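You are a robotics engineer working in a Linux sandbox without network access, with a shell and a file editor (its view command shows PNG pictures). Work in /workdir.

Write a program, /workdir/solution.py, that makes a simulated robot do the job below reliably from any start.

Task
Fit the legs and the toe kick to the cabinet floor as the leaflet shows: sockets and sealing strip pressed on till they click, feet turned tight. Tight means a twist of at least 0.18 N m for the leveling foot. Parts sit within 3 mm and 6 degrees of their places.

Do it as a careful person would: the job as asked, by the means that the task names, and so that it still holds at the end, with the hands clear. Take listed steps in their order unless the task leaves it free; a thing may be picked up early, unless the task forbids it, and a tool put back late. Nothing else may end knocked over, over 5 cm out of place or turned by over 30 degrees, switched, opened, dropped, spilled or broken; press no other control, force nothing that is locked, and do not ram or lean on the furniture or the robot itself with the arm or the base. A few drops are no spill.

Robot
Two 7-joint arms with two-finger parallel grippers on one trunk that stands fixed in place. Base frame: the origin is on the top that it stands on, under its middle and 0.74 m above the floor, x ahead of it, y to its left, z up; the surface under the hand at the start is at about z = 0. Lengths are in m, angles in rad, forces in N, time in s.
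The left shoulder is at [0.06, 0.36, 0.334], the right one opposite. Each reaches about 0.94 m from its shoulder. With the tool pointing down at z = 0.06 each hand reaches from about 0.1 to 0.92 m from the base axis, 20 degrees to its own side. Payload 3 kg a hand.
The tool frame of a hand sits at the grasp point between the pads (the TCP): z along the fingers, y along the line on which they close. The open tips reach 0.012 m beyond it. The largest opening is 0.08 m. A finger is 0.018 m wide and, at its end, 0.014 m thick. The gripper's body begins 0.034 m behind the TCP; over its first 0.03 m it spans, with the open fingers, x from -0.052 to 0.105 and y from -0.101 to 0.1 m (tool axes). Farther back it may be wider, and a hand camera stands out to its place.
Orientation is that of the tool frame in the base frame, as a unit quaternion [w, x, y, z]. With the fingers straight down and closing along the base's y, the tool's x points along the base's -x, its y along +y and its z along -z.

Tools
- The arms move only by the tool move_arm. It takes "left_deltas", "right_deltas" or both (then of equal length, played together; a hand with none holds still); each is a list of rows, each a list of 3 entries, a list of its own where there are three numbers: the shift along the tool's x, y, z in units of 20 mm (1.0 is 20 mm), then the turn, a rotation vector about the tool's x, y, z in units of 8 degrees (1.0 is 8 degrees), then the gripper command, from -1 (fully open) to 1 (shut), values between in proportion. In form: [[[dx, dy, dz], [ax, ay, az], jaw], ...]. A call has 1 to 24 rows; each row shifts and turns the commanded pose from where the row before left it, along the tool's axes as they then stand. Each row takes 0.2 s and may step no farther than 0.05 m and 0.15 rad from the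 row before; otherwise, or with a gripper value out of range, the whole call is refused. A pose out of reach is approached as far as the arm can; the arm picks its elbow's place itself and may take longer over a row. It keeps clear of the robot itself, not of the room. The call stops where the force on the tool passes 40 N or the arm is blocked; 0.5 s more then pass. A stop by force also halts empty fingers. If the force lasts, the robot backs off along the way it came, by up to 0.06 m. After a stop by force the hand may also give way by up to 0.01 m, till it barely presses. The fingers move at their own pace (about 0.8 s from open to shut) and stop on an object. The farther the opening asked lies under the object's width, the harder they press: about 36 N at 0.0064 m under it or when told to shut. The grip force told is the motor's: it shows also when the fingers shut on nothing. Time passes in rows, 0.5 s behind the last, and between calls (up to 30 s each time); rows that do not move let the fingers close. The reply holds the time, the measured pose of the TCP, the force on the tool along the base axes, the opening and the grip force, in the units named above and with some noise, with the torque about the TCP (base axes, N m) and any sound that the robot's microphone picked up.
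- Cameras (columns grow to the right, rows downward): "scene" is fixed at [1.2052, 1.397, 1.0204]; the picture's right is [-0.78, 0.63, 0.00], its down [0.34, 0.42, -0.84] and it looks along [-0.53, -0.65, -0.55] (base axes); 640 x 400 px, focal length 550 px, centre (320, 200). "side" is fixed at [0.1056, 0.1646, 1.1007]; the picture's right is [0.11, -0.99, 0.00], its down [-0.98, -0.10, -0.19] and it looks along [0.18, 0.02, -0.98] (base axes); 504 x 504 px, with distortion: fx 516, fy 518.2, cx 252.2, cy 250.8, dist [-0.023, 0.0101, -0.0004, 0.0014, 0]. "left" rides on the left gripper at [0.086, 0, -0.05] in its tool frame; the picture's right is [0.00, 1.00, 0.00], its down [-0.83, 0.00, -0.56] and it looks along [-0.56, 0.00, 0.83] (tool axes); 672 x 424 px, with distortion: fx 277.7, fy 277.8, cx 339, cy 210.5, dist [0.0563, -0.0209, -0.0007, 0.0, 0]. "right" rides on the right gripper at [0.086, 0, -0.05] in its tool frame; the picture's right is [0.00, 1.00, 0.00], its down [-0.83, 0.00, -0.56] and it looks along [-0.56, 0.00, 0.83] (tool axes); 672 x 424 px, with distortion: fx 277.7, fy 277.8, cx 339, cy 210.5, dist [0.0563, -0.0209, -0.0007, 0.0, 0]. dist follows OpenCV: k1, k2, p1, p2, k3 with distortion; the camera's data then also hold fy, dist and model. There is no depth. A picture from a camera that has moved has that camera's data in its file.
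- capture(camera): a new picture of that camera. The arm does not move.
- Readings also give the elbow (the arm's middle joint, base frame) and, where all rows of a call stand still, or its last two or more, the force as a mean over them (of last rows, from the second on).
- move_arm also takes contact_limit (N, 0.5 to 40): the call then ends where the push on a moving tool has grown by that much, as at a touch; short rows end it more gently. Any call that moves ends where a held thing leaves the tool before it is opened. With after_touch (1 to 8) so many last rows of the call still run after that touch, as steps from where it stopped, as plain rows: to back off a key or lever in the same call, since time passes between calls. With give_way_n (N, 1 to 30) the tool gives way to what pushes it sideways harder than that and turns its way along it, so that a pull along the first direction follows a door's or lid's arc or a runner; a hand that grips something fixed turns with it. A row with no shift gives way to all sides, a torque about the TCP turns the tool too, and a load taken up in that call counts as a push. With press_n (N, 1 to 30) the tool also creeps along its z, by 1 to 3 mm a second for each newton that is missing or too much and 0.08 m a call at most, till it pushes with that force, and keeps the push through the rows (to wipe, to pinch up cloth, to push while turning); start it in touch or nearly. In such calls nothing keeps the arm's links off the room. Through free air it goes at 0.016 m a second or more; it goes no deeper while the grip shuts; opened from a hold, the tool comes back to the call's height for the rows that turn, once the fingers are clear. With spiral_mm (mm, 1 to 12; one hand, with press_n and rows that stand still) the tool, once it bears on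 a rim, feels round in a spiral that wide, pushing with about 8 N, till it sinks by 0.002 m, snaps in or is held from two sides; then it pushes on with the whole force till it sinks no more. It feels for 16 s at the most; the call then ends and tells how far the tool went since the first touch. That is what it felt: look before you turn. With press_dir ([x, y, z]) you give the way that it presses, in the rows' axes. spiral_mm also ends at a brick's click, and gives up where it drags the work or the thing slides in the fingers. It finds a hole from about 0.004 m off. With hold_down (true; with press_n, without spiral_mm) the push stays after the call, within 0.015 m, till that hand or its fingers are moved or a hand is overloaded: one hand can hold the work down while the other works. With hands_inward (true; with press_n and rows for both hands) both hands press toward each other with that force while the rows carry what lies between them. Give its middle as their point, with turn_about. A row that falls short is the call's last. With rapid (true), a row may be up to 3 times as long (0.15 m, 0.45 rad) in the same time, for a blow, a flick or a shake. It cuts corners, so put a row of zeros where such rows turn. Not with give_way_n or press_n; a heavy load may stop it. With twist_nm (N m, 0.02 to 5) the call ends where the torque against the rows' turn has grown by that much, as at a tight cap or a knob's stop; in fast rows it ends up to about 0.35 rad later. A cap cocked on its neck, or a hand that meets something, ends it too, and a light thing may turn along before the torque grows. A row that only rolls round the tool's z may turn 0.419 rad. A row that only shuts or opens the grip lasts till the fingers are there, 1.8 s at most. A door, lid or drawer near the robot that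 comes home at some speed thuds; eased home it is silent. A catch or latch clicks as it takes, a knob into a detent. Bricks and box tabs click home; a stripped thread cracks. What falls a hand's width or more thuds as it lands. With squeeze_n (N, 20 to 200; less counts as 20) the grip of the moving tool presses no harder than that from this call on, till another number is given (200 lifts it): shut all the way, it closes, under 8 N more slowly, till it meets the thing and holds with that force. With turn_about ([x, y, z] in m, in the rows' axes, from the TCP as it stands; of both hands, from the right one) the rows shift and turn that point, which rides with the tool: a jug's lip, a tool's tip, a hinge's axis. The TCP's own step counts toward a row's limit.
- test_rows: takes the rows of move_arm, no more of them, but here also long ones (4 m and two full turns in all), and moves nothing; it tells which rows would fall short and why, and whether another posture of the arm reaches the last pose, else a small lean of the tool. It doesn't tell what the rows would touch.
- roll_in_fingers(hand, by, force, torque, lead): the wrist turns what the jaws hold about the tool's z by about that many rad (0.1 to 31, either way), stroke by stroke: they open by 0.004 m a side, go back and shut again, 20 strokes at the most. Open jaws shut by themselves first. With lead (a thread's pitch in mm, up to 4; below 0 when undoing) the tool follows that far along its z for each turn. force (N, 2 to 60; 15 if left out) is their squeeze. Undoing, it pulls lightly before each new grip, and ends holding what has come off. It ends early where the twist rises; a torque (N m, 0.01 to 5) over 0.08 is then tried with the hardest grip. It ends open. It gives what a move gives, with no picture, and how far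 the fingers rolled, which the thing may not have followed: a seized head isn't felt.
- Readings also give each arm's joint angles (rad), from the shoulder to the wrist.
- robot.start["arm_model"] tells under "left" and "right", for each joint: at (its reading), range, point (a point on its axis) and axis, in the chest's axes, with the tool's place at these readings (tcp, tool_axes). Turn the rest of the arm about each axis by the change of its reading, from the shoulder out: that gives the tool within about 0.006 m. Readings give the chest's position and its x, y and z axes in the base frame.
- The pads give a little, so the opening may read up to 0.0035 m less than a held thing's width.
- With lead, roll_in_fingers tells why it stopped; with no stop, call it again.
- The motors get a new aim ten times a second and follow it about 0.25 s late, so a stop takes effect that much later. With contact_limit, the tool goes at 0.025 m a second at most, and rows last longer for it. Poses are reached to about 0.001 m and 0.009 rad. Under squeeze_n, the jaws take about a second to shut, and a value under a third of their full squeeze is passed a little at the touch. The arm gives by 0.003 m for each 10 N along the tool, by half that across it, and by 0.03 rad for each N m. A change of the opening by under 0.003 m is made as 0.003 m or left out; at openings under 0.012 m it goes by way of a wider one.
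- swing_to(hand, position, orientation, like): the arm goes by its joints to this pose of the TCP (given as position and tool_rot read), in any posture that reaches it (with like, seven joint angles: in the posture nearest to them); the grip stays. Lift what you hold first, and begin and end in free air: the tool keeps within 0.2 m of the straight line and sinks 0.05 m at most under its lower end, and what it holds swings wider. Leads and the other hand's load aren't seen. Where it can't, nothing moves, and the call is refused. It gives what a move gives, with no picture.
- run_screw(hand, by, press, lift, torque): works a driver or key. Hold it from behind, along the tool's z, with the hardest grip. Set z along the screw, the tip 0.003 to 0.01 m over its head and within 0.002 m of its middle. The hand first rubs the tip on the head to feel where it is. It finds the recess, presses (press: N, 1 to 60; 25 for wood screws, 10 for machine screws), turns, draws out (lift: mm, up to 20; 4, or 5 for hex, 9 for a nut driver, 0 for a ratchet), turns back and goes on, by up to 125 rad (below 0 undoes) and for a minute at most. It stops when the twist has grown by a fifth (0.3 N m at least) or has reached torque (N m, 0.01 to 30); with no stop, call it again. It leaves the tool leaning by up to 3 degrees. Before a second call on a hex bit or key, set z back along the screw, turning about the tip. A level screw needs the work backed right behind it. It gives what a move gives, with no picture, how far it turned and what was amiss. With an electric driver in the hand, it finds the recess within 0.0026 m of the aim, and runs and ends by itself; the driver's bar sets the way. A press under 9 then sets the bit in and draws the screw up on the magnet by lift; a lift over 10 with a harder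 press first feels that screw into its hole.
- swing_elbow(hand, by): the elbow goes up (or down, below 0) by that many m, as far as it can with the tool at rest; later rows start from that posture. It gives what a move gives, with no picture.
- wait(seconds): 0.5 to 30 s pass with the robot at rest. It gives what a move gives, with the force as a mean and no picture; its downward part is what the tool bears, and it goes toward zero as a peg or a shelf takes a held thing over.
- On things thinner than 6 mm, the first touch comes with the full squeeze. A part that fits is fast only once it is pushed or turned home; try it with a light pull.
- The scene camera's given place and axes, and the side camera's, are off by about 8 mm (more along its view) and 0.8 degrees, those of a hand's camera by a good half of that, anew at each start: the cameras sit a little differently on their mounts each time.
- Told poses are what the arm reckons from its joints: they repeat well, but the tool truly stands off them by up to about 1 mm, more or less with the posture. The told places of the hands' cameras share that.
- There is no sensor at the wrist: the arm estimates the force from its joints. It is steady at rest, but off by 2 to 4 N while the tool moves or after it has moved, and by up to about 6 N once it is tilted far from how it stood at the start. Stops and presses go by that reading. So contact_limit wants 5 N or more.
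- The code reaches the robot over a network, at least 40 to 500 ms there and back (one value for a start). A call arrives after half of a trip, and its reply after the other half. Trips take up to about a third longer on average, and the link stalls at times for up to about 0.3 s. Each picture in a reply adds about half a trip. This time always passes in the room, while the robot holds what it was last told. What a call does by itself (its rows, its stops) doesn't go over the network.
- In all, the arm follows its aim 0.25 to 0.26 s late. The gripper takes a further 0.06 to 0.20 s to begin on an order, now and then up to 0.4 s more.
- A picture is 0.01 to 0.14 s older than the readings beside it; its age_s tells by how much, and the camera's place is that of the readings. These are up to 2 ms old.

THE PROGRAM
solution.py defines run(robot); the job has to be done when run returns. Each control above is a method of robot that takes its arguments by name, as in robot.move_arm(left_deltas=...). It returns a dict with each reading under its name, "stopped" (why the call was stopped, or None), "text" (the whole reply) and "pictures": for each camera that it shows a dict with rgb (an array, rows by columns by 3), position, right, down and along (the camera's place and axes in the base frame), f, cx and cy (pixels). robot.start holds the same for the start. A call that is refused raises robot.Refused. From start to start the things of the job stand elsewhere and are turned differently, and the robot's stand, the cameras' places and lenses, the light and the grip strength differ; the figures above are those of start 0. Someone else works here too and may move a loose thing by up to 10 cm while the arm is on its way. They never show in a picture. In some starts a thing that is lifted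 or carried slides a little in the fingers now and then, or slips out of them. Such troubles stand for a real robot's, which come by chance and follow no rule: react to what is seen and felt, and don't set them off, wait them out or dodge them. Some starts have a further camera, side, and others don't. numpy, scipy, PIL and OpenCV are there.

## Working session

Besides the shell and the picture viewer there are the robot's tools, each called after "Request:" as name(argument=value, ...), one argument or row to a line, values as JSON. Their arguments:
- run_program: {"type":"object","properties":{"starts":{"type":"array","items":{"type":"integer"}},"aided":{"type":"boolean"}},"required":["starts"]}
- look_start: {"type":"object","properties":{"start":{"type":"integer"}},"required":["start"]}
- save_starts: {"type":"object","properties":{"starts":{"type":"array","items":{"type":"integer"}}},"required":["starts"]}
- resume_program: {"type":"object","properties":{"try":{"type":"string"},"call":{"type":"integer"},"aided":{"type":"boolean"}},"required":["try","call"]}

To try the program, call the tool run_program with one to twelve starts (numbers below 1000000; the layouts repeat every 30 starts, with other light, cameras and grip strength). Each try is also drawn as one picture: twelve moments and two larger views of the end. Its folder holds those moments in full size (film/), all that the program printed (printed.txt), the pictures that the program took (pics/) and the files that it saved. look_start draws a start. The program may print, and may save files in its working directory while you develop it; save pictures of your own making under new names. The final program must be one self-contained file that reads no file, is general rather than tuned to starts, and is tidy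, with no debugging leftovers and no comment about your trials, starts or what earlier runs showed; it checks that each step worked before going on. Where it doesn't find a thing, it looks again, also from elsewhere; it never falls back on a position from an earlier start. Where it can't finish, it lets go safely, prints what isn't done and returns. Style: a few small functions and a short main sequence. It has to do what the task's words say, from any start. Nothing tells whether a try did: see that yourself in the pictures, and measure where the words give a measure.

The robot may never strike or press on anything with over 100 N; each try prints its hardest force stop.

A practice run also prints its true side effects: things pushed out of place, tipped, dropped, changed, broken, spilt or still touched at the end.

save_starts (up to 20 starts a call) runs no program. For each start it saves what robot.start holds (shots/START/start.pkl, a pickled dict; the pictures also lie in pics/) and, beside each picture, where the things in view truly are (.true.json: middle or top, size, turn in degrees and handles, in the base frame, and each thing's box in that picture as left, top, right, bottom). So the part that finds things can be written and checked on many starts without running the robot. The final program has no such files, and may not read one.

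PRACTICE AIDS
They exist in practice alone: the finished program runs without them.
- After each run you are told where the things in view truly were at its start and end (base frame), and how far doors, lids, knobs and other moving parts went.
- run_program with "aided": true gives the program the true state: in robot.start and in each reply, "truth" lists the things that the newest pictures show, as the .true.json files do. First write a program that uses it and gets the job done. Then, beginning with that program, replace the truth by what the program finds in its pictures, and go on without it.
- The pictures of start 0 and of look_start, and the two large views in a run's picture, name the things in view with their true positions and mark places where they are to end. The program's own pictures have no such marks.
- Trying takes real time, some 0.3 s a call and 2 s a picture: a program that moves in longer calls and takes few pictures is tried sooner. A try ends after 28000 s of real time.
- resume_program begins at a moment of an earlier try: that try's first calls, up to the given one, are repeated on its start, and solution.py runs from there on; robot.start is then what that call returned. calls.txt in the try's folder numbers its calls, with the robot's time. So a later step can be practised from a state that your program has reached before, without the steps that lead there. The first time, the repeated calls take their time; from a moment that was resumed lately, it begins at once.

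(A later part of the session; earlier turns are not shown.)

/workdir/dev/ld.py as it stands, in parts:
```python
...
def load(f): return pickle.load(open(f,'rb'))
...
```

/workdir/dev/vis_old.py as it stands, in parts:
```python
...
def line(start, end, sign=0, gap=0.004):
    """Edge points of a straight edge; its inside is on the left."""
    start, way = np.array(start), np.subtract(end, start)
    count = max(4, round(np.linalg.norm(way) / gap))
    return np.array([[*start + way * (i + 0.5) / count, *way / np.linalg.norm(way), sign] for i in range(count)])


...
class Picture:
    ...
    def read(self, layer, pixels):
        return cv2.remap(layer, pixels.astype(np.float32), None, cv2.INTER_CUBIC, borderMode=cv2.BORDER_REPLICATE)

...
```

View /tmp/m.png

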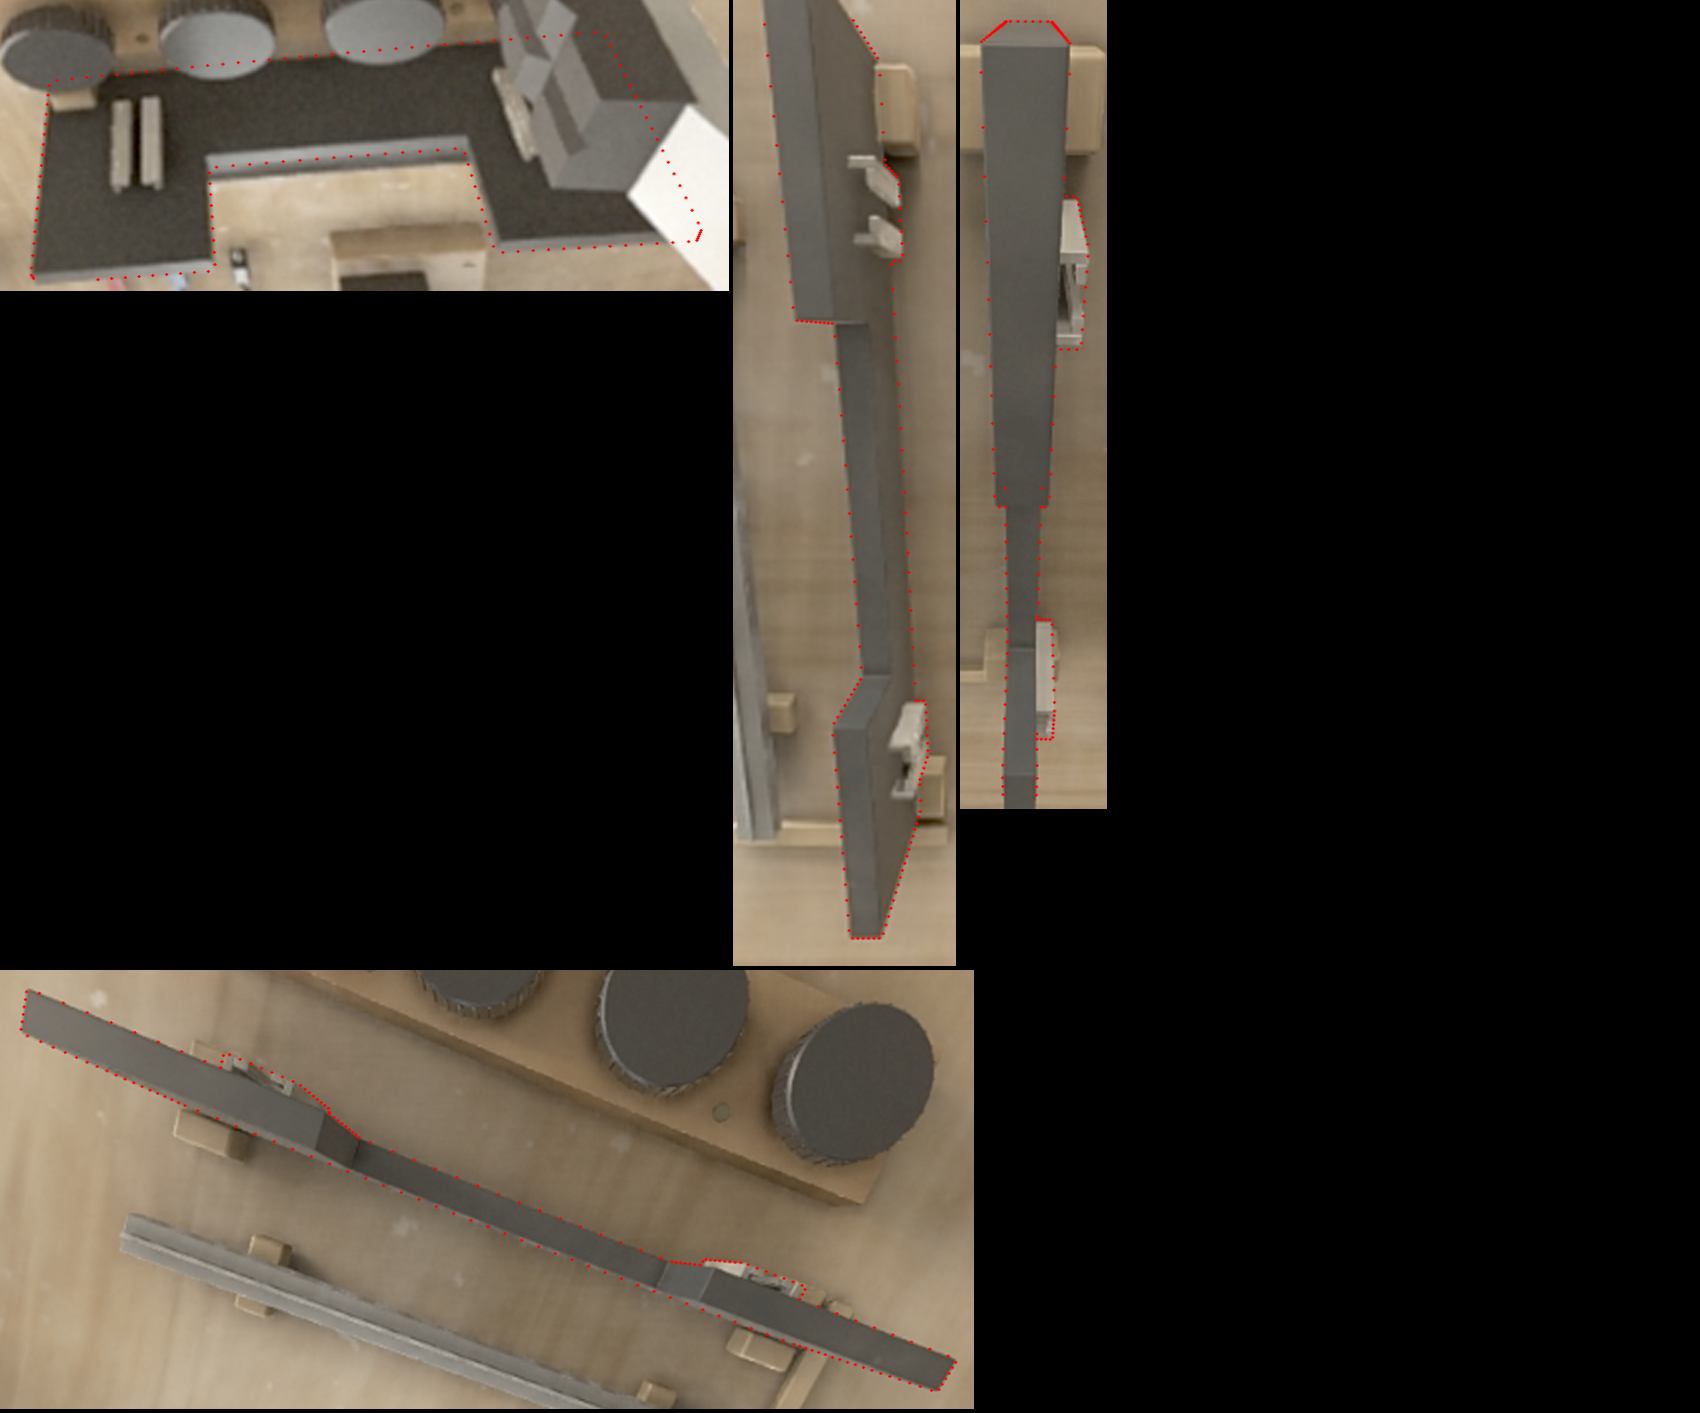

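```bash
cd /workdir/dev; mkdir -p p; cat > p/1geo.py <<'E'
"""Fits the legs and the toe kick to the cabinet floor. Shapes are given in mm, all else in m and degrees."""
import itertools
import math

import cv2
import numpy as np
from scipy.spatial.transform import Rotation

UP = np.array([0.0, 0.0, 1.0])


class Trouble(Exception):
    """A step did not go as it should."""


# ---- Poses and shapes ----

def spin(vector):
    return cv2.Rodrigues(np.asarray(vector, float))[0]


def turn_of(matrix):
    return Rotation.from_matrix(matrix).as_rotvec()


def heading(degrees):
    return np.array([math.cos(math.radians(degrees)), math.sin(math.radians(degrees)), 0.0])


class Pose:
    def __init__(self, place, axes=np.eye(3)):
        self.place, self.axes = np.array(place, float), axes
        self.z, self.yaw = self.place[2], math.degrees(math.atan2(-axes[0, 1], axes[1, 1]))

    def __call__(self, points):
        return self.place + np.asarray(points) @ self.axes.T

    def __matmul__(self, inner):
        return Pose(self(inner.place), self.axes @ inner.axes)

    def __add__(self, shift):
        return Pose(self.place + shift, self.axes)

    def at(self, z):
        return self + UP * (z - self.z)

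    def inverse(self):
        return Pose(-self.place @ self.axes, self.axes.T)

    def nudged(self, change):
        return self @ Pose(change[:3], spin(change[3:6]))

    def away(self, other):
        return np.linalg.norm(self.place - other.place)


def upright(place=(0, 0, 0), yaw=0.0, lean=0.0):
    return Pose(place, spin(UP * math.radians(yaw)) @ spin([0, math.radians(lean), 0]))


def facing(place, yaw, lean=0.0):
    """A tool pose with the fingers down; the wrist leans toward yaw, away from the hand's camera."""
    return upright(place, yaw, lean + 180)


class Block:
    """A box between the given bounds, which may lean toward x."""

    def __init__(self, xs, ys, zs, lean=0):
        bounds = np.array([xs, ys, zs]) / 1000
        self.axes = upright(lean=lean).axes
        self.middle, self.half = self.axes @ bounds.mean(1), np.ptp(bounds, axis=1) / 2

    def distance(self, points):
        return (abs((points - self.middle) @ self.axes) - self.half).max(-1)

    def edges(self, eye):
        """Rows of a point on an edge, the edge's direction and a point on its inner side."""
        rows = []
        for axis, first, second in itertools.product(range(3), (-1, 1), (-1, 1)):
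            count = min(math.ceil(self.half[axis] / 0.001), 5 + int(self.half[axis] / 0.005))
            rows += [(np.roll([(2 * i + 1) / count - 1, first, second], axis) * self.half, axis) for i in range(count)]
        return np.array([[*self.middle + self.axes @ out, *self.axes[:, axis], *self.middle] for out, axis in rows])


class Drum:
    """An upright cylinder."""

    def __init__(self, width, zs, x=0, y=0):
        self.middle, self.radius, self.half = np.array([x, y, np.mean(zs)]) / 1000, width / 2000, np.ptp(zs) / 2000

    def distance(self, points):
        way = points - self.middle
        return np.maximum(np.hypot(way[..., 0], way[..., 1]) - self.radius, abs(way[..., 2]) - self.half)

    def edges(self, eye):
        way = eye - self.middle
        bearing = math.degrees(math.atan2(way[1], way[0]))
        spread = math.degrees(math.acos(self.radius / max(self.radius, np.hypot(*way[:2]))))
        rows = [(heading(angle), z, heading(angle + 90)) for angle in range(0, 360, 10) for z in {-self.half, self.half}]
        rows += [(heading(bearing + side), z, UP) for side in (-spread, spread) for z in np.arange(0.001 - self.half, self.half, 0.003)]
        return np.array([[*self.middle + out * self.radius + UP * z, *along, *self.middle] for out, z, along in rows])


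class Part:
    """A shape with what it takes to see and to hold it.

    tint: the mix of red, green and blue in which it stands out; mouth: the dark opening in its top; rest: its height
    as it is laid out; sunk: how much of it may be hidden as it stands; likes: the turns that leave it the same;
    yaws: the turns to search; grips: the tool's pose on it, the width held and the opening to come with."""

    def __init__(self, name, solids, tint=(-1, 0, 0), mouth=None, rest=0.0, sunk=-1.0, likes=(0,), yaws=(0,), grips=()):
        self.name, self.solids, self.tint, self.mouth, self.rest = name, solids, np.float32(tint), mouth, rest
        self.sunk, self.likes, self.yaws, self.grips = sunk, likes, yaws, grips
        self.points = np.vstack([solid.edges(UP)[:, :3] for solid in solids])

    def distance(self, points):
        return np.min([solid.distance(points) for solid in self.solids], 0)

    def outline(self, eye):
        """Rows of point and direction of the edges that stand out, seen from the eye, with the part on their left."""
        rows = np.vstack([solid.edges(eye) for solid in self.solids])
        sight = (eye - rows[:, :3]) / np.linalg.norm(eye - rows[:, :3], axis=1, keepdims=True)
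        steps = np.outer((-1, 1), np.geomspace(0.0005, 0.2, 40)).reshape(-1, 1, 1)
        rows = rows[self.distance(rows[:, :3] + steps * sight).min(0) > -0.00005]
        if self.mouth:
            rim = self.mouth.edges(eye)
            rim[:, 6:] += (rim[:, :3] - rim[:, 6:]) * 2 * (self.tint.sum() > 0)
            rows = np.vstack([rows, rim])
        left = (np.cross(rows[:, 3:6], rows[:, 6:] - rows[:, :3]) * (eye - rows[:, :3])).sum(1, keepdims=True)
        return np.c_[rows[:, :3], rows[:, 3:6] * np.sign(left)]


class Thing:
    def __init__(self, part, pose):
        self.part, self.pose, self.fitted = part, pose, False

    def distance(self, points):
        return self.part.distance(self.pose.inverse()(points))

    def gap(self, other):
        return min(one.distance(two.pose(two.part.points)).min() for one, two in ((self, other), (other, self)))


def fingers(opening):
    return [Block((-half, half), side * (opening * 500 + np.array(ys)), zs)
            for side in (-1, 1) for half, ys, zs in ((9, (0, 14), (-12, 12)), (11, (3, 26), (-34, -8)))]


ROUND = range(0, 360, 15)
LEANS = (0, 15, 30)
PALM = [Block((-20, 20), (-102, 102), (-110, -34)), Block((-52, 105), (-16, 16), (-82, -46)), Block((-50, 50), (-50, 50), (-250, -110))]
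FRONT_LEGS = [upright((0.08, -0.1, 0)), upright((0.08, 0.1, 0))]
LEGS = [FRONT_LEGS[0], upright((-0.08, -0.1, 0)), FRONT_LEGS[1], upright((-0.08, 0.1, 0))]
HOLE = Part("hole", [Drum(15, (0, 0))])
HOLES = Part("cabinet floor", [Drum(15, (0, 0), *leg.place[:2] * 1000) for leg in LEGS], rest=0.018, yaws=range(-90, 90, 2))
BOARD = Part("board", [Block((-124, 146), (-153, 153), (-18, 0)), Block((-15, 35), (-180, 180), (-18, 6))])
RACK = Part("rack", [Block((-36, 36), (-36, 36), (0, 15))])
LEAFLET = Part("leaflet", [Block((0, 3), (-210, 210), (6, 303), lean=30)], (0, 0, 1), yaws=np.arange(-30, 30, 1.5))
STAND = Part("leaflet's stand", [Block((-2, 150), (-212, 212), (0, 306), lean=30)])
SOCKET = Part("socket", [Drum(48, (0, 5)), Drum(38, (5, 26.6))], mouth=Drum(28.6, (25, 25)), rest=0.015, likes=ROUND,
              grips=[(facing((0, 0, 0.022), 0, lean), 0.038, 0.054) for lean in LEANS])
TUBE = Part("tube", [Drum(27.6, (0, 75))], (-1.5, 0, 1), Drum(22, (74.4, 74.4)), sunk=0.045, likes=ROUND,
            grips=[(facing((0, 0, 0.06), 0, lean), 0.028, 0.046) for lean in LEANS])
CLIP = Part("clip", [Drum(37, (0, 16)), Block((18, 34), (-2.5, 2.5), (0, 16)), Block((34, 37), (-8, 8), (0, 20))], (0, 0, 1),
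            Drum(29, (16, 16)), yaws=range(0, 360, 10),
            grips=[(facing((x, 0, 0.019), yaw, lean), width, width + 0.011) for lean in LEANS for x, width, yaws in
                   ((0.009, 0.055, (90, -90)), (0, 0.037, (0, 25, -25, 50, -50, 130, -130))) for yaw in yaws])
FOOT = Part("foot", [Drum(53, (25, 37))], (-1.5, 0, 1), rest=0.003, likes=ROUND,
            grips=[(facing((0, 0, 0.035), 0, lean), 0.054, 0.064) for lean in (12, 0, 24)])
KICK = Part("toe kick", [Block((-152.5, 152.5), (-6, 6), (0, 47)), *(Block((65 * side, 152.5 * side), (-6, 6), (47, 92)) for side in (-1, 1)),
                         *(Block((87 * side, 113 * side), (6, 14), (20, 60)) for side in (-1, 1))], (-1.5, 0, 1), yaws=np.arange(0, 360, 1.5),
            grips=[(facing((-0.073, 0, 0.088), 0), 0.012, 0.04)])
GRILLE = Part("grille", [Block((-65, 65), (-6, 6), (6, 51)), *(Block((-70, 70), (6.5 * side, 8.7 * side), (0, 41)) for side in (-1, 1))],
              (-1.5, 0, 2), likes=(0, 180), yaws=range(-90, 90, 3),
              grips=[(facing((x, 0, 0.044), yaw), 0.017, 0.04 + abs(yaw) / 2000) for yaw in (0, -20, 20, -40, 40) for x in (0, -0.025, 0.025)])
STRIP = Part("sealing strip", [Block((-155, 155), (-8.7, 8.7), (0, 11))], (-2, 0, 2), rest=0.012, likes=(0, 180), yaws=np.arange(-90, 90, 1.5),
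             grips=[(facing((0, 0, 0.013), 0), 0.017, 0.04)])


E
cat > p/2see.py <<'E'
# ---- Seeing ----

class Picture:
    def __init__(self, shot, mount, hand, held):
        self.told = Pose(shot["position"], Rotation.from_matrix(np.array([shot["right"], shot["down"], shot["along"]]).T).as_matrix())
        self.eye, self.hand, self.held = self.told.nudged(mount), hand, held
        self.lens = np.array([shot["f"], shot.get("fy", shot["f"])]), np.array([shot["cx"], shot["cy"]]), shot.get("dist", np.zeros(5))
        self.rgb = cv2.GaussianBlur(shot["rgb"].astype(np.float32), (0, 0), 0.7)

    def pixels(self, points):
        focal, centre, (k1, k2, p1, p2, _) = self.lens
        seen = self.eye.inverse()(points)
        x, y = np.clip(seen[..., :2] / np.maximum(seen[..., 2:], 1e-3), -1.5, 1.5).T
        square = x * x + y * y
        bend = 1 + k1 * square + k2 * square ** 2 + 2 * p1 * y + 2 * p2 * x
        return np.array([x * bend + p2 * square, y * bend + p1 * square]).T * focal + centre

    def holds(self, pixels):
        return (abs(pixels / self.rgb.shape[1::-1] - 0.5) < 0.49).all(-1)

    def colours(self, pixels):
        return cv2.remap(self.rgb, pixels.astype(np.float32), None, cv2.INTER_CUBIC, borderMode=cv2.BORDER_REPLICATE).clip(0)

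    def outline(self, part, pose):
        """The part's outline as far as it is in the picture and not hidden."""
        edges = part.outline(pose.inverse()(self.eye.place))
        points = pose(edges[:, :3])
        sight = np.linspace(self.eye.place, points, 90)
        shown = self.holds(self.pixels(points)) & (self.hand.distance(sight).min(0) > 0.0015)
        if not self.held or self.held.part is not part:
            shown &= edges[:, 2] > part.sunk
            if self.held:
                shown &= self.held.distance(sight).min(0) > 0.002
        return edges[shown]

    def crossings(self, part, edges, pose, reach):
        """Where the picture's edges cross the part's, the normals there and how distinct they are (0 to 1)."""
        pixels = self.pixels(pose(edges[:, :3]))
        along = self.pixels(pose(edges[:, :3] + 1e-4 * edges[:, 3:])) - pixels
        inward = along[:, ::-1] * [1, -1] / (np.linalg.norm(along, axis=1, keepdims=True) + 1e-12)
        steps = np.arange(-reach - 1, reach + 1.1, 0.5)
        colours = self.colours(pixels[:, None] + steps[:, None] * inward[:, None])
        rise = (colours[:, 2:] - colours[:, :-2]) @ part.tint / (colours.mean((1, 2))[:, None] + 20)
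        before, peak, after = rise[:, :-2], rise[:, 1:-1], rise[:, 2:]
        merit = np.where((peak >= before) & (peak >= after), peak, 0) * np.exp(-0.5 * (steps[2:-2] / reach) ** 2)
        best = np.arange(len(edges)), merit.argmax(1)
        offset = steps[2:-2][best[1]] + 0.25 * (before - after)[best] / np.minimum((before + after - 2 * peak)[best], -1e-6)
        return pixels + np.clip(offset, -reach, reach)[:, None] * inward, inward, np.clip(merit[best] / 0.06, 0, 1)

    def search(self, part, middle, reach, count=10):
        """The likeliest poses of an upright part within reach of a point."""
        edges = part.outline(UP * 1000)
        edges = edges[(abs(edges[:, 5]) < 0.99) & (part.distance(edges[:, :3] + UP * 0.001) > 0.0002)]
        size = np.linalg.norm(edges[:, :2], axis=1).max()
        grain = max(0.002, size / 60)
        rim, half = math.ceil(size / grain) + 1, math.ceil(reach / grain)
        ticks = np.arange(-half - rim, half + rim + 1) * grain
        ground = np.dstack(np.meshgrid(ticks, ticks, [0.0], indexing="ij")) + middle
        slopes = {}
        for z in set(edges[:, 2]):
            pixels = self.pixels(ground + UP * z)
            view = cv2.GaussianBlur(self.colours(pixels), (0, 0), 0.6)
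            slope = np.dstack([cv2.Sobel(view @ part.tint, -1, *way) / 8 / (view.mean(2) + 20) for way in ((0, 1), (1, 0))])
            slopes[z] = self.holds(pixels)[..., None] * slope / np.hypot(np.linalg.norm(slope, axis=2, keepdims=True), 0.05)
        scores = np.zeros((len(part.yaws), 2 * half + 1, 2 * half + 1), np.float32)
        for score, turn in zip(scores, (upright(yaw=yaw) for yaw in part.yaws)):
            for point, inward, z in zip(turn(edges[:, :3]), np.float32(turn(np.cross(UP, edges[:, 3:]))), edges[:, 2]):
                i, j = np.round(point[:2] / grain).astype(int) + rim
                score += slopes[z][i:i + 2 * half + 1, j:j + 2 * half + 1] @ inward[:2]
        best = scores.max(0)
        peaks = sorted(np.argwhere((best == cv2.dilate(best, np.ones((9, 9)))) & (best > 0)), key=lambda peak: -best[tuple(peak)])
        return [upright(ground[i + rim, j + rim], part.yaws[scores[:, i, j].argmax()]) for i, j in peaks[:count]]


def settle(part, views, count, reaches=(6, 4, 2.5, 1.5)):
    """So many numbers with which the part's outline fits all views(numbers), pairs of picture and pose,
    and the share of the outline that is then seen in its place."""
    numbers = np.zeros(count)
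    for reach in reaches:
        outlines = [picture.outline(part, pose) for picture, pose in views(numbers)]
        if sum(map(len, outlines)) < 20:
            return numbers, 0.0
        found = [picture.crossings(part, edges, pose, reach) for (picture, pose), edges in zip(views(numbers), outlines) if len(edges)]
        pixels, inward, weight = map(np.concatenate, zip(*found))

        def misses(numbers):
            drawn = np.vstack([picture.pixels(pose(edges[:, :3])) for (picture, pose), edges in zip(views(numbers), outlines)])
            return ((drawn - pixels) * inward).sum(1)
        for _ in range(3):
            miss = misses(numbers)
            rates = np.array([misses(numbers + step) - miss for step in np.eye(count) * 1e-6]).T / 1e-6
            trust = weight / (1 + (4 * miss / reach) ** 2)
            numbers -= np.linalg.solve(rates.T * trust @ rates + 100 * np.eye(count), rates.T * trust @ miss)
    return numbers, np.mean(weight * (abs(misses(numbers)) < 1))


def fit(part, pictures, pose, free=(0, 1), **options):
    """The pose that fits the pictures best, changed along and about its free axes, and how well it fits (0 to 1)."""
    ways = np.eye(6)[[*free, *[5] * (len(part.yaws) > 1)]]
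    change, share = settle(part, lambda change: [(picture, pose.nudged(change @ ways)) for picture in pictures], len(ways), **options)
    return pose.nudged(change @ ways), share


def sightings(part, pictures, middle, reach, least=0.55, count=10):
    """Poses of the part near a point, the surest first."""
    found = [fit(part, pictures, pose) for picture in pictures for pose in picture.search(part, middle, reach, count)]
    return [pose for pose, share in sorted(found, key=lambda pair: -pair[1]) if share > least]


E
cat > p/3arm.py <<'E'
# ---- Moving ----

class Arm:
    """An arm with its camera; scene is the list of known things, which both arms share."""

    def __init__(self, robot, side, scene):
        self.robot, self.side, self.scene = robot, side, scene
        self.model = {key: np.array(value) for key, value in robot.start["arm_model"][side].items()}
        self.jaw, self.mount, self.floor, self.held, self.grasp = -1.0, np.zeros(6), None, None, None
        self.note(robot.start)
        self.aim = self.pose

    def note(self, reply):
        def reading(name):
            return np.array(reply[f"{self.side}_{name}"], float)
        self.pose = Pose(reading("position"), Rotation.from_quat(np.roll(reading("tool_rot"), -1)).as_matrix())
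        self.opening, self.reply = float(reading("opening")), reply

    def forward(self, joints):
        """The tool's pose at these joint angles, and how each joint moves it."""
        axes, shift, lines, points = np.eye(3), np.array(self.robot.start["chest position"]), [], []
        for axis, point, angle in zip(self.model["axis"], self.model["point"], joints - self.model["at"]):
            lines.append(axes @ axis)
            points.append(axes @ point + shift)
            axes = axes @ spin(axis * angle)
            shift = points[-1] - axes @ point
        pose = Pose(axes @ self.model["tcp"] + shift, axes @ self.model["tool_axes"].T)
        return pose, np.c_[np.cross(lines, pose.place - points), 0.2 * np.array(lines)].T

    def posture(self, pose):
        """Joint angles for a pose, elbow up, and how far they stay from their ends (below 0: out of reach)."""
        low, high = self.model["range"].T
        mirror = 1 if self.side == "right" else -1
        bearing = math.atan2(*(pose.place - self.model["point"][0])[1::-1])
        roll = mirror * (bearing - math.radians(pose.yaw))
        easy, pull = np.array([mirror * bearing, 0.3, 0, 2.2, 0, 1, 0]), np.array([1, 0, 1, 0, 0.3, 0, 0]) / 1000
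        found = []
        for wrist, last in ((0, (roll + 3.93) % (2 * math.pi) - 3.93), (1.5, 0), (-1.5, 0)):
            joints = easy + [0, 0, 0, 0, wrist, 0, last]
            for _ in range(25):
                got, rates = self.forward(joints)
                crowding = np.clip(joints, low + 0.5, high - 0.5) - joints
                miss = np.r_[pose.place - got.place, 0.2 * turn_of(pose.axes @ got.axes.T), pull * (easy - joints), 0.004 * crowding]
                step = np.linalg.lstsq(np.r_[rates, np.diag(pull), np.diag(0.004 * (crowding != 0) + 0.001)], miss, rcond=None)[0]
                joints = np.clip(joints + step / max(1, abs(step).max() / 0.4), low, high)
            room = np.minimum(joints - low, high - joints).min()
            found.append((miss @ miss, joints, room if np.linalg.norm(miss[:6]) < 0.001 else -1))
        return min(found, key=lambda option: option[0])[1:]

    def clearance(self, poses, opening, but=None):
        """How near the hand and what it holds come to the known things at these poses."""
        hand = Part("hand", PALM + fingers(opening))
        moving = [Thing(hand, pose) for pose in poses] + [Thing(self.held.part, pose @ self.grasp) for pose in poses if self.held]
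        return min((one.gap(thing) for one in moving for thing in self.scene if thing not in (but, self.held)), default=1)

    def ended(self, reply, aim):
        self.note(reply)
        short = "out of reach" in reply["text"]
        self.aim = self.pose if reply["stopped"] or short or aim is None else aim
        if reply["stopped"] or short:
            raise Trouble(f"the {self.side} arm stopped: {reply['stopped'] or 'out of reach'}")

    def play(self, rows, aim, **options):
        self.ended(self.robot.move_arm(**{f"{self.side}_deltas": rows}, **options), aim)

    def move(self, pose, step=0.03, **options):
        """Goes to a pose along a straight line."""
        while True:
            way = self.aim.inverse() @ pose
            turn = turn_of(way.axes)
            count = max(1, math.ceil(np.linalg.norm(way.place) / step), math.ceil(np.linalg.norm(turn) / 0.13))
            rows = [[(spin(-turn * i / count) @ way.place / count / 0.02).tolist(), (turn / count / np.radians(8)).tolist(), self.jaw]
                    for i in range(min(count, 24))]
            self.play(rows, self.aim.nudged(np.r_[way.place, turn] * len(rows) / count), **options)
            if count <= 24:
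                return

    def roll(self, degrees, **options):
        """Turns the hand clockwise."""
        count = math.ceil(abs(degrees) / 20)
        aim = None if options else self.aim @ upright(yaw=degrees)
        self.play([[[0, 0, 0], [0, 0, degrees / count / 8], self.jaw]] * count, aim, **options)

    def grip(self, width):
        self.jaw = 1 - width / 0.04
        self.move(self.aim)

    def swing(self, pose, joints):
        try:
            self.ended(self.robot.swing_to(hand=self.side, position=pose.place.tolist(), like=joints.tolist(),
                                           orientation=np.roll(Rotation.from_matrix(pose.axes).as_quat(), 1).tolist()), pose)
        except self.robot.Refused:
            self.move(pose)

    def travel(self, pose):
        """Goes up, over all known things and down to a pose."""
        for height in (0.16, 0.2, 0.24, 0.28, 0.34):
            start, end = (one.at(max(one.z, height)) for one in (self.aim, pose))
            joints = [self.posture(one)[0] for one in (start, end)]
            if self.clearance([self.forward(between)[0] for between in np.linspace(*joints, 12)], self.opening) > 0.025:
                break
        if start.z > self.aim.z:
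            self.move(start)
        self.swing(end, joints[1])
        if end.z > pose.z:
            self.move(pose)

    def park(self):
        self.travel(facing((0, 0.85, 0.35), 100) if self.side == "left" else facing((0.3, -0.45, 0.35), 0))

    def sink(self, pose, step=0.004, slack=0.002):
        """Goes down to a pose in short steps while nothing holds the hand up; tells how far above it the hand stays."""
        while self.aim.z > pose.z + 0.0001 and self.pose.z - self.aim.z < slack:
            self.move(pose.at(max(pose.z, self.aim.z - step)), step=0.004)
        return self.pose.z - pose.z

    def press(self, pose):
        """Pushes down, by 30 N at the most, till it clicks near this pose."""
        clicked = False
        while not clicked and self.pose.z - self.aim.z < 0.0125 and self.pose.z > pose.z - 0.004:
            self.move(self.aim + UP * -0.002)
            clicked = "heard: snap" in self.reply["text"]
        self.move(self.aim.at(self.pose.z + 0.0005), step=0.004)
        return clicked

    def look(self):
        shot = self.robot.capture(camera=self.side)["pictures"][self.side]
        return Picture(shot, self.mount, Thing(Part("fingers", fingers(self.opening)), self.pose), self.held)

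    def view(self, point, distance, yaw, lean):
        """A picture of a point from so far away."""
        self.travel(facing(point, yaw, lean) @ Pose(np.array([-0.086, 0, 0.05]) - distance * np.array([-0.42, 0, 0.907])))
        return self.look()


E
cat > p/4job.py <<'E'
# ---- Finding things ----

FLOOR_VIEWS = {"left": [(0.26, 0, 25), (0.24, 0, 0), (0.28, 60, 20), (0.28, -60, 20), (0.27, -100, 0), (0.27, 80, 0)],
               "right": [(0.26, 0, 25), (0.24, 30, 0), (0.28, 90, 0), (0.28, -40, 20), (0.27, 170, 0), (0.27, 80, -20)]}
LOOKOUTS = {"left": [((0.35, 0.45, 0), 0.38, 0, 22), ((0.52, 0.55, 0), 0.4, 0, 10), ((0.25, 0.58, 0), 0.32, 50, 25), ((0.42, 0.6, 0), 0.34, -60, 20)],
            "right": [((0.38, -0.08, 0), 0.36, 0, 15), ((0.38, -0.17, 0), 0.32, 90, 20), ((0.38, -0.14, 0), 0.32, -70, 20)]}


def overview(arm):
    return [arm.view(*lookout) for lookout in LOOKOUTS[arm.side]]


def find_floor(arm):
    """Finds the leaflet and the cabinet floor, and from the floor's holes how the hand's camera sits on its mount."""
    for point, yaw in (((0.42, 0.2, 0), 0), ((0.35, 0.3, 0), 40), ((0.35, 0.05, 0), -40), ((0.55, 0.2, 0), 0)):
        wide = arm.view(point, 0.46, yaw, 15)
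        if not any(thing.part is STAND for thing in arm.scene):
            arm.scene += [Thing(STAND, pose) for pose in sightings(LEAFLET, [wide], (0.6, 0.15, 0), 0.3)[:1]]
        floors = sightings(HOLES, [wide], np.add(point, UP * HOLES.rest), 0.25, count=3)
        if floors and any(thing.part is STAND for thing in arm.scene):
            break
    if not floors:
        raise Trouble("the cabinet floor is not to be seen")
    pictures = [wide] + [arm.view(floors[0].place, *view) for view in FLOOR_VIEWS[arm.side]]

    def views(numbers):
        for picture in pictures:
            picture.eye = picture.told.nudged(numbers[:6])
        return [(picture, floors[0].nudged([*numbers[6:8], 0, 0, 0, numbers[8]])) for picture in pictures]
    numbers, share = settle(HOLES, views, 9, reaches=(12, 9, 7, 5, 3, 2, 1.5))
    if share < 0.8:
        raise Trouble("the views of the cabinet floor do not agree")
    arm.mount, arm.floor = numbers[:6], views(numbers)[0][1]
    arm.scene.append(Thing(BOARD, arm.floor))


def survey(arm, wanted, pictures):
    """Enters the loose parts that the pictures show in the scene; wanted tells how many of each the job has."""
    for part, number in wanted.items():
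        arm.scene[:] = [thing for thing in arm.scene if thing.part is not part or thing.fitted]
        for pose in sightings(part, pictures, (0.4, 0.5 if arm.side == "left" else -0.1, part.rest), 0.3):
            parts = [thing for thing in arm.scene if thing.part.grips]
            if sum(thing.part is part for thing in parts) < number and all(Thing(part, pose).gap(thing) > -0.003 for thing in parts):
                arm.scene.append(Thing(part, pose))


def loose(arm, part):
    return [thing for thing in arm.scene if thing.part is part and not thing.fitted]


def fitted(arm, part, near):
    return min((thing for thing in arm.scene if thing.part is part and thing.fitted), key=lambda thing: thing.pose.away(near))


# ---- Taking and placing ----

def ease(arm, pose, opening, but=None):
    """How well the hand can come down to a pose: 1 or more with room to spare, below 0 not at all."""
    free = min(1, arm.clearance([pose], opening, but) / 0.008)
    if free <= 0:
        return free
    room = min(arm.posture(pose + UP * rise)[1] for rise in (0, 0.12))
    return min(free, room / 0.4) + 0.01 * room


def plan(arm, thing, goal):
    """The best grip on a thing: the tool's pose for it, the width, the opening, and the thing's pose at its goal."""
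    options = []
    for grip, width, opening in thing.part.grips:
        turns = [upright(yaw=yaw) for yaw in thing.part.likes]
        taking, start = max(((ease(arm, thing.pose @ turn @ grip, opening, thing), thing.pose @ turn) for turn in turns), key=lambda pair: pair[0])
        if taking > 0:
            square = facing(grip.place, 0) if thing.part is GRILLE else grip
            placing, end = max(((ease(arm, goal @ turn @ square, opening, thing), goal @ turn) for turn in turns), key=lambda pair: pair[0])
            options.append((min(taking, placing), start @ grip, square.inverse(), width, opening, end))
            if options[-1][0] >= 1:
                break
    return max(options, key=lambda option: option[0], default=(-1,))


def fetch(arm, part, goal):
    """Picks up a loose part for a goal; gives its pose there."""
    plans = [(plan(arm, thing, goal), thing) for thing in sorted(loose(arm, part), key=lambda thing: -thing.pose.place[0])[:2]]
    if not plans:
        raise Trouble(f"no loose {part.name} is to be seen")
    chosen, thing = max(plans, key=lambda pair: min(pair[0][0], 1))
    if chosen[0] <= 0:
        raise Trouble(f"there is no room to take the {part.name}")
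    _, tool, grasp, width, opening, goal = chosen
    arm.grip(opening)
    arm.travel(tool + UP * 0.07 + heading(tool.yaw) * 0.02)
    pose, share = fit(part, [arm.look()], thing.pose)
    if share < 0.5 or pose.away(thing.pose) > 0.006:
        raise Trouble(f"the {part.name} is no longer where it was")
    tool, thing.pose = pose @ thing.pose.inverse() @ tool, pose
    arm.move(tool + UP * 0.04)
    arm.move(tool, step=0.008, contact_limit=10)
    arm.grip(0)
    if abs(arm.opening - width + 0.001) > 0.003:
        raise Trouble(f"the fingers did not close on the {part.name}")
    arm.held, arm.grasp = thing, grasp
    arm.move(arm.aim + UP * 0.03, step=0.008)
    return goal


def offer(arm, goal, aside, target=None):
    """Brings the held thing near its goal and looks how it sits in the fingers and where the target really is."""
    arm.travel(goal @ arm.grasp.inverse() + aside)
    picture = arm.look()
    pose, share = fit(arm.held.part, [picture], arm.pose @ arm.grasp, range(5), reaches=(12, 8, 5, 3, 2))
    if share < 0.4:
        raise Trouble(f"the {arm.held.part.name} is not in the fingers as it should be")
    arm.held.pose, arm.grasp = pose, arm.pose.inverse() @ pose
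    if target:
        seen, share = fit(target.part, [picture], target.pose)
        if share < 0.4:
            raise Trouble(f"the {target.part.name} is not to be seen")
        goal = seen @ target.pose.inverse() @ goal
    return goal


def let_go(arm, goal, spare=0.014):
    """Leaves the held thing at its goal."""
    arm.grip(min(0.08, arm.opening + spare))
    arm.held.pose, arm.held.fitted, arm.held = goal, True, None
    arm.move(arm.aim + UP * 0.05, step=0.01)


def insert(arm, goal, target, depth):
    """Lowers the held round part onto its target till it is so far above its goal as it is when it enters."""
    goal = offer(arm, goal, UP * (depth + 0.035) + heading((goal @ arm.grasp.inverse()).yaw) * 0.035, target)
    tool = goal @ arm.grasp.inverse()
    arm.move(tool + UP * (depth + 0.02))
    arm.move(tool + UP * (depth + 0.003), step=0.008)
    return goal, tool


# ---- The job's steps ----

def fit_socket(arm, leg):
    hole = Thing(HOLE, arm.floor @ leg)
    goal, tool = insert(arm, fetch(arm, SOCKET, hole.pose), hole, 0.012)
    if not arm.press(tool):
        raise Trouble("the socket did not click")
    let_go(arm, goal)


def fit_tube(arm, leg):
    socket = fitted(arm, SOCKET, arm.floor @ leg)
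    goal, tool = insert(arm, fetch(arm, TUBE, socket.pose + UP * 0.005), socket, 0.022)
    if arm.sink(tool + UP * -0.002) > 0.004:
        raise Trouble("the tube did not go down")
    let_go(arm, goal)


def fit_clip(arm, leg):
    tube = fitted(arm, TUBE, arm.floor @ leg)
    goal, tool = insert(arm, fetch(arm, CLIP, Pose(tube.pose(UP * 0.022), arm.floor.axes)), tube, 0.053)
    if arm.sink(tool + UP * 0.003) > 0.003:
        raise Trouble("the clip did not go down")
    let_go(arm, goal, 0.01)


def set_foot(arm, leg):
    tube = Thing(TUBE, (arm.floor @ leg) + UP * 0.005)
    goal, tool = insert(arm, fetch(arm, FOOT, tube.pose + UP * 0.07), tube, 0.005)
    if arm.sink(tool + UP * -0.003, step=0.003) > 0.005:
        raise Trouble("the foot did not enter the tube")
    let_go(arm, goal)


def run_down(arm, leg):
    """Screws a foot down with the fingertips on its face."""
    foot, axis = fitted(arm, FOOT, arm.floor @ leg), arm.floor @ leg
    top = facing(axis(UP * 0.124), axis.yaw)
    arm.grip(0.026)
    arm.travel(top + UP * 0.02)
    turn = 200
    for _ in range(10):
        arm.roll(-turn)
        arm.move(facing(top.place, top.yaw + 200) + UP * 0.008)
        arm.move(arm.aim + UP * -0.011, step=0.004)
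        arm.roll(220, press_n=12)
        sunk, top, turn = top.z - arm.pose.z, top.at(arm.pose.z), 220
        arm.move(arm.aim + UP * 0.015)
        arm.aim = arm.pose
        if top.z < axis.z + 0.114 and sunk < 0.001:
            foot.pose = axis + UP * 0.063
            return
    raise Trouble("the foot does not go down")


def tighten(holder, turner, leg):
    """One hand holds the tube from the side and feels the twist while the other turns the foot."""
    yaw = holder.floor.yaw + (112 if leg in FRONT_LEGS else 68 if leg.place[1] < 0 else 75)
    out, first = heading(yaw), 35 if leg is LEGS[3] else 20
    tube, head = facing(holder.floor(leg(UP * 0.062)), yaw, 88) + out * 0.003, turner.floor(leg(UP * 0.097))
    start = facing(head, yaw + first, -15)
    turner.grip(0.07)
    turner.travel(start + UP * 0.09 + out * -0.2)
    holder.grip(0.07)
    holder.travel(tube + UP * 0.14 + out * 0.25)
    holder.move(tube + UP * 0.12 + out * 0.03)
    holder.move(tube + out * 0.012)
    holder.move(tube, step=0.004)
    holder.grip(0)
    turner.move(start + UP * 0.075 + out * -0.06)
    turner.move(start + UP * 0.025 + out * -0.006)
    turner.move(start, step=0.01)
    turner.grip(0)
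    slack, twist = turner.reply[f"{holder.side}_torque"][2], 0
    for turn in range(8, 56, 8):
        turner.move(facing(head, yaw + first - turn, -15))
        twist = slack - turner.reply[f"{holder.side}_torque"][2]
        if twist > 0.45:
            break
    turner.grip(0.07)
    holder.grip(0.07)
    turner.move(turner.aim + UP * 0.025 + out * -0.006)
    turner.move(turner.aim + UP * 0.05 + out * -0.054)
    turner.move(start + UP * 0.09 + out * -0.2)
    holder.move(tube + out * 0.012)
    holder.move(tube + UP * 0.12 + out * 0.03)
    holder.move(tube + UP * 0.14 + out * 0.25)
    holder.park()
    if twist <= 0.45:
        raise Trouble("the foot is not tight")


def square_clip(arm, leg):
    """Pinches the clip's head so that it points straight ahead."""
    head = arm.floor @ leg @ facing((0.04, 0, 0.046), 0, 30)
    arm.grip(0.04)
    arm.travel(head + arm.floor.axes @ (0.045, 0, 0.07))
    arm.move(head, step=0.01, contact_limit=10)
    arm.grip(0)
    width = arm.opening
    arm.grip(0.04)
    arm.move(head + arm.floor.axes @ (0.045, 0, 0.07))
    if abs(width - 0.016) > 0.003:
        raise Trouble("the clip's head is not where it should be")


def fit_kick(arm):
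    ahead = arm.floor.axes[:, 0]
    goal = offer(arm, fetch(arm, KICK, arm.floor @ upright((0.1213, 0, 0), 90)), UP * 0.13)
    tool = goal @ arm.grasp.inverse()
    arm.move(tool + UP * 0.11 + ahead * 0.004)
    arm.move(tool + UP * 0.042 + ahead * 0.004, step=0.008, contact_limit=10)
    arm.move(tool + UP * 0.042, step=0.002)
    if arm.sink(tool + UP * -0.001) > 0.003:
        raise Trouble("the toe kick did not go down")
    let_go(arm, goal + ahead * 0.0018, 0.005)


def hook(arm, goal, corner, moves):
    """Leads a corner of the held thing along steps of (outward, up, tilt), counted from where it is to end."""
    side = math.copysign(1, corner[0])
    for out, up, tilt in moves:
        pivot = goal @ Pose(corner) @ upright((out * side, 0, up), lean=tilt * side)
        arm.move(pivot @ Pose(corner).inverse() @ arm.grasp.inverse(), step=0.003 if arm.aim.away(pivot) < 0.02 else 0.008)
        if arm.pose.z - arm.aim.z > 0.002:
            raise Trouble(f"the {arm.held.part.name} caught on an edge")


def fit_grille(arm):
    kick = fitted(arm, KICK, arm.floor)
    goal = offer(arm, fetch(arm, GRILLE, kick.pose + UP * 0.041), UP * 0.085 + arm.floor.axes[:, 0] * -0.035, kick)
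    hook(arm, goal, (-0.0645, 0, 0.006), [(-0.002, 0.07, 3), (-0.002, 0.054, 3), (-0.002, 0.046, 3), (-0.002, 0.041, 3), (0.0015, 0.041, 3),
                                          (0.0015, 0.039, 0), (0, 0.033, 0)])
    if arm.sink(goal @ arm.grasp.inverse() + UP * -0.002) > 0.004:
        raise Trouble("the grille did not go down")
    let_go(arm, goal, 0.008)


def fit_strip(arm):
    kick = fitted(arm, KICK, arm.floor)
    goal = offer(arm, fetch(arm, STRIP, kick.pose + UP * 0.084), UP * 0.045 + arm.floor.axes[:, 0] * -0.035, kick)
    hook(arm, goal, (-0.153, 0, 0), [(0.002, 0.03, 2), (0.002, 0.016, 2), (0.002, 0.008, 2), (0.002, 0.005, 2), (-0.0015, 0.005, 2),
                                     (-0.0015, 0.005, 0), (0, 0.003, 0)])
    if not arm.press(goal @ arm.grasp.inverse()):
        raise Trouble("the sealing strip did not click")
    let_go(arm, goal, 0.006)


def lay_out(left, right):
    for arm in (left, right):
        arm.move(arm.aim.at(0.35))
    right.park()
    left.park()
    for arm, wanted in ((right, {FOOT: 4, KICK: 1, STRIP: 1}), (left, {SOCKET: 4, TUBE: 4, CLIP: 2, GRILLE: 1})):
        find_floor(arm)
        survey(arm, wanted, overview(arm))
        arm.park()
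    left.scene += [Thing(RACK, Pose(thing.pose.at(0).place, left.floor.axes)) for thing in left.scene if thing.part in (SOCKET, TUBE, FOOT)]


def steps(left, right):
    return [(lay_out, left, right),
            *((fit_socket, left, leg) for leg in LEGS), *((fit_tube, left, leg) for leg in LEGS), *((fit_clip, left, leg) for leg in FRONT_LEGS),
            (Arm.park, left),
            *(step for leg in LEGS for step in ((set_foot, right, leg), (run_down, right, leg), (tighten, left, right, leg))),
            *((square_clip, right, leg) for leg in FRONT_LEGS), (fit_kick, right), (Arm.park, right), (fit_grille, left), (Arm.park, left),
            (fit_strip, right), (Arm.park, right)]


E
cat > p/9dbg.py <<'E'
import pickle, time, traceback
np.set_printoptions(precision=1, suppress=True, linewidth=200)
D = dict(n=0, calls=0, truth=None, step='')
PARTS = {p.name: p for p in list(globals().values()) if isinstance(p, Part)}
NAME = {'socket': 'leg socket', 'tube': 'leg tube', 'clip': 'toe kick clip', 'foot': 'leveling foot', 'toe kick': 'toe kick', 'grille': 'vent grille', 'sealing strip': 'sealing strip'}
def ps(p): return '%s %.1f t%.1f' % (p.place * 1000, p.yaw, np.degrees(np.arccos(min(1, abs(p.axes[2, 2])))))
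def tp(p): return None if p is None else (p.place.tolist(), p.axes.tolist())
def pt(t): return None if t is None else Pose(t[0], np.array(t[1]))
def near(name, place):
    T = [t for t in D['truth'] or [] if t['name'] == NAME.get(name)]
    if not T: return ''
    t = min(T, key=lambda t: np.linalg.norm(np.array(t['centre']) - place)); return 'TRUE %s y%s t%s z%s' % (t['centre'], t['yaw'], t['tilt'], t['foot_top_z'])
class Spy:
    def __init__(s, r): s.r = r; s.start = r.start; s.Refused = r.Refused
    def __getattr__(s, name):
        def call(**k):
            D['calls'] += 1
            try: r = getattr(s.r, name)(**k)
            except s.r.Refused as e: print('    REFUSED', name, str(e)[:150]); raise
            if name == 'capture': D['shot'] = r['pictures'][k['camera']]; D['truth'] = r.get('truth')
            else:
                extra = [l[:200] for l in r['text'].split('\n') if not l.startswith(('left_', 'right_', 'chest', 'clock', 'left joints', 'right joints', 'stops so far'))]
                if extra or r['stopped']: print('    #%d' % D['calls'], name, r['stopped'], extra)
            return r
        return call
def wrap(owner, name, after):
    f = owner[name] if isinstance(owner, dict) else getattr(owner, name)
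    def g(*a, **k):
        r = f(*a, **k); after(r, *a, **k); return r
    g.__name__ = name
    owner.__setitem__(name, g) if isinstance(owner, dict) else setattr(owner, name, g)
def saw(p, arm):
    D['n'] += 1; s = dict(D['shot']); s['rgb'] = cv2.imencode('.png', s['rgb'])[1].tobytes()
    s.update(tp=arm.pose.place, tR=arm.pose.axes, o=arm.opening, truth=D['truth'], mount=arm.mount, held=arm.held and arm.held.part.name, grasp=tp(arm.grasp), step=D['step'])
    pickle.dump(s, open('p%03d.pkl' % D['n'], 'wb'))
wrap(Arm, 'look', saw)
import sys
def fitted_(r, part, pictures, pose, *a, **k):
    who = sys._getframe(2).f_code.co_name
    if who not in ('sightings', '<listcomp>', '<genexpr>'):
        d = pose.inverse() @ r[0]; print('   p%d' % D['n'], who, part.name, '%.2f' % r[1], 'd', (r[0].place - pose.place) * 1000, np.degrees(turn_of(d.axes)), '->', ps(r[0]), near(part.name, r[0].place))
wrap(globals(), 'fit', fitted_)
wrap(globals(), 'plan', lambda r, arm, th, g: print('   plan %.2f' % r[0], *((ps(r[1]), 'w', r[3], 'to %.0f' % (r[5] @ r[2].inverse()).yaw) if len(r) > 1 else ())))
wrap(globals(), 'find_floor', lambda r, arm: print('   floor', ps(arm.floor), arm.mount * 1000))
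wrap(globals(), 'survey', lambda r, arm, w, p: [print('   ', t.part.name, ps(t.pose)) for t in arm.scene if t.part in w and t.part in (CLIP, GRILLE, KICK, STRIP) or t.part is STAND] + [print('   ', {q.name: len(loose(arm, q)) for q in w})])
for n in ('sink', 'press'): wrap(Arm, n, lambda r, arm, pose, n=n, **k: print('   ', n, r if n == 'press' else '%.1f' % (r * 1000), 'off', (arm.pose.place - pose.place) * 1000, 'f', np.array(arm.reply[arm.side + '_contact_force'])))
wrap(Arm, 'grip', lambda r, arm, w: w == 0 and print('    grip %.1f' % (arm.opening * 1000), arm.reply[arm.side + '_finger_force']))
def state(L, R):
    return dict(scene=[(t.part.name, tp(t.pose), t.fitted) for t in L.scene], calls=D['calls'], n=D['n'], model=L.robot.start['arm_model'],
                arms=[(a.jaw, a.mount.tolist(), tp(a.floor), tp(a.aim)) for a in (L, R)])
def run(robot):
    first = 0; scene = []
    if RESUME:
        first, S = RESUME; robot.start.update(robot.wait(seconds=0.5)); robot.start['arm_model'] = S['model']; D['calls'] = S['calls'] + 1; D['n'] = S['n']
        for n, p, f in S['scene']: scene.append(Thing(PARTS[n], pt(p))); scene[-1].fitted = f
    robot = Spy(robot); L, R = Arm(robot, 'left', scene), Arm(robot, 'right', scene)
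    if RESUME:
        for a, (j, m, f, aim) in zip((L, R), S['arms']): a.jaw, a.mount, a.floor, a.aim = j, np.array(m), pt(f), pt(aim)
    t0 = time.time(); c0 = time.process_time()
    for i, (step, *args) in list(enumerate(steps(L, R)))[first:LAST]:
        pickle.dump(state(L, R), open('state%02d.pkl' % i, 'wb')); D['step'] = step.__name__
        print('STEP', i, step.__name__, 'call', D['calls'], 'real %.0f cpu %.0f' % (time.time() - t0, time.process_time() - c0))
        try: step(*args)
        except Exception as e:
            print('FAILED', i, step.__name__, repr(e), traceback.format_exc()[-600:] if not isinstance(e, Trouble) else [f.name for f in traceback.extract_tb(e.__traceback__)])
            for a in (L, R): a.look(); print(ps(a.pose), a.opening, a.reply[a.side + '_joint angles'])
            return
    print('DONE real %.0f' % (time.time() - t0))
E
cat > build.py <<'E'
import sys,glob,pickle,re
# build.py [last] [run_dir step]
src=''.join(open(f).read() for f in sorted(glob.glob('/workdir/dev/p/[1-8]*.py')))
last=sys.argv[1] if len(sys.argv)>1 else 'None'
if last=='final': open('/workdir/solution.py','w').write(src.rstrip()+'\n'); sys.exit()
res=None
if len(sys.argv)>2:
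    k=int(sys.argv[3]); res=(k,pickle.load(open(f'/workdir/runs/{sys.argv[2]}/state{k:02d}.pkl','rb'))); print('resume call',res[1]['calls'])
open('/workdir/solution.py','w').write(src+f'\nRESUME={res!r}\nLAST={last}\n'+open('/workdir/dev/p/9dbg.py').read())
E
python3 build.py 12; cd ..; python3 -c "import solution"; head -5 runs/043_start1/calls.txt
```

```text
1 1.4 s move_arm
2 3.9 s swing_to
3 4.9 s move_arm
4 6.6 s swing_to
5 6.6 s capture
```

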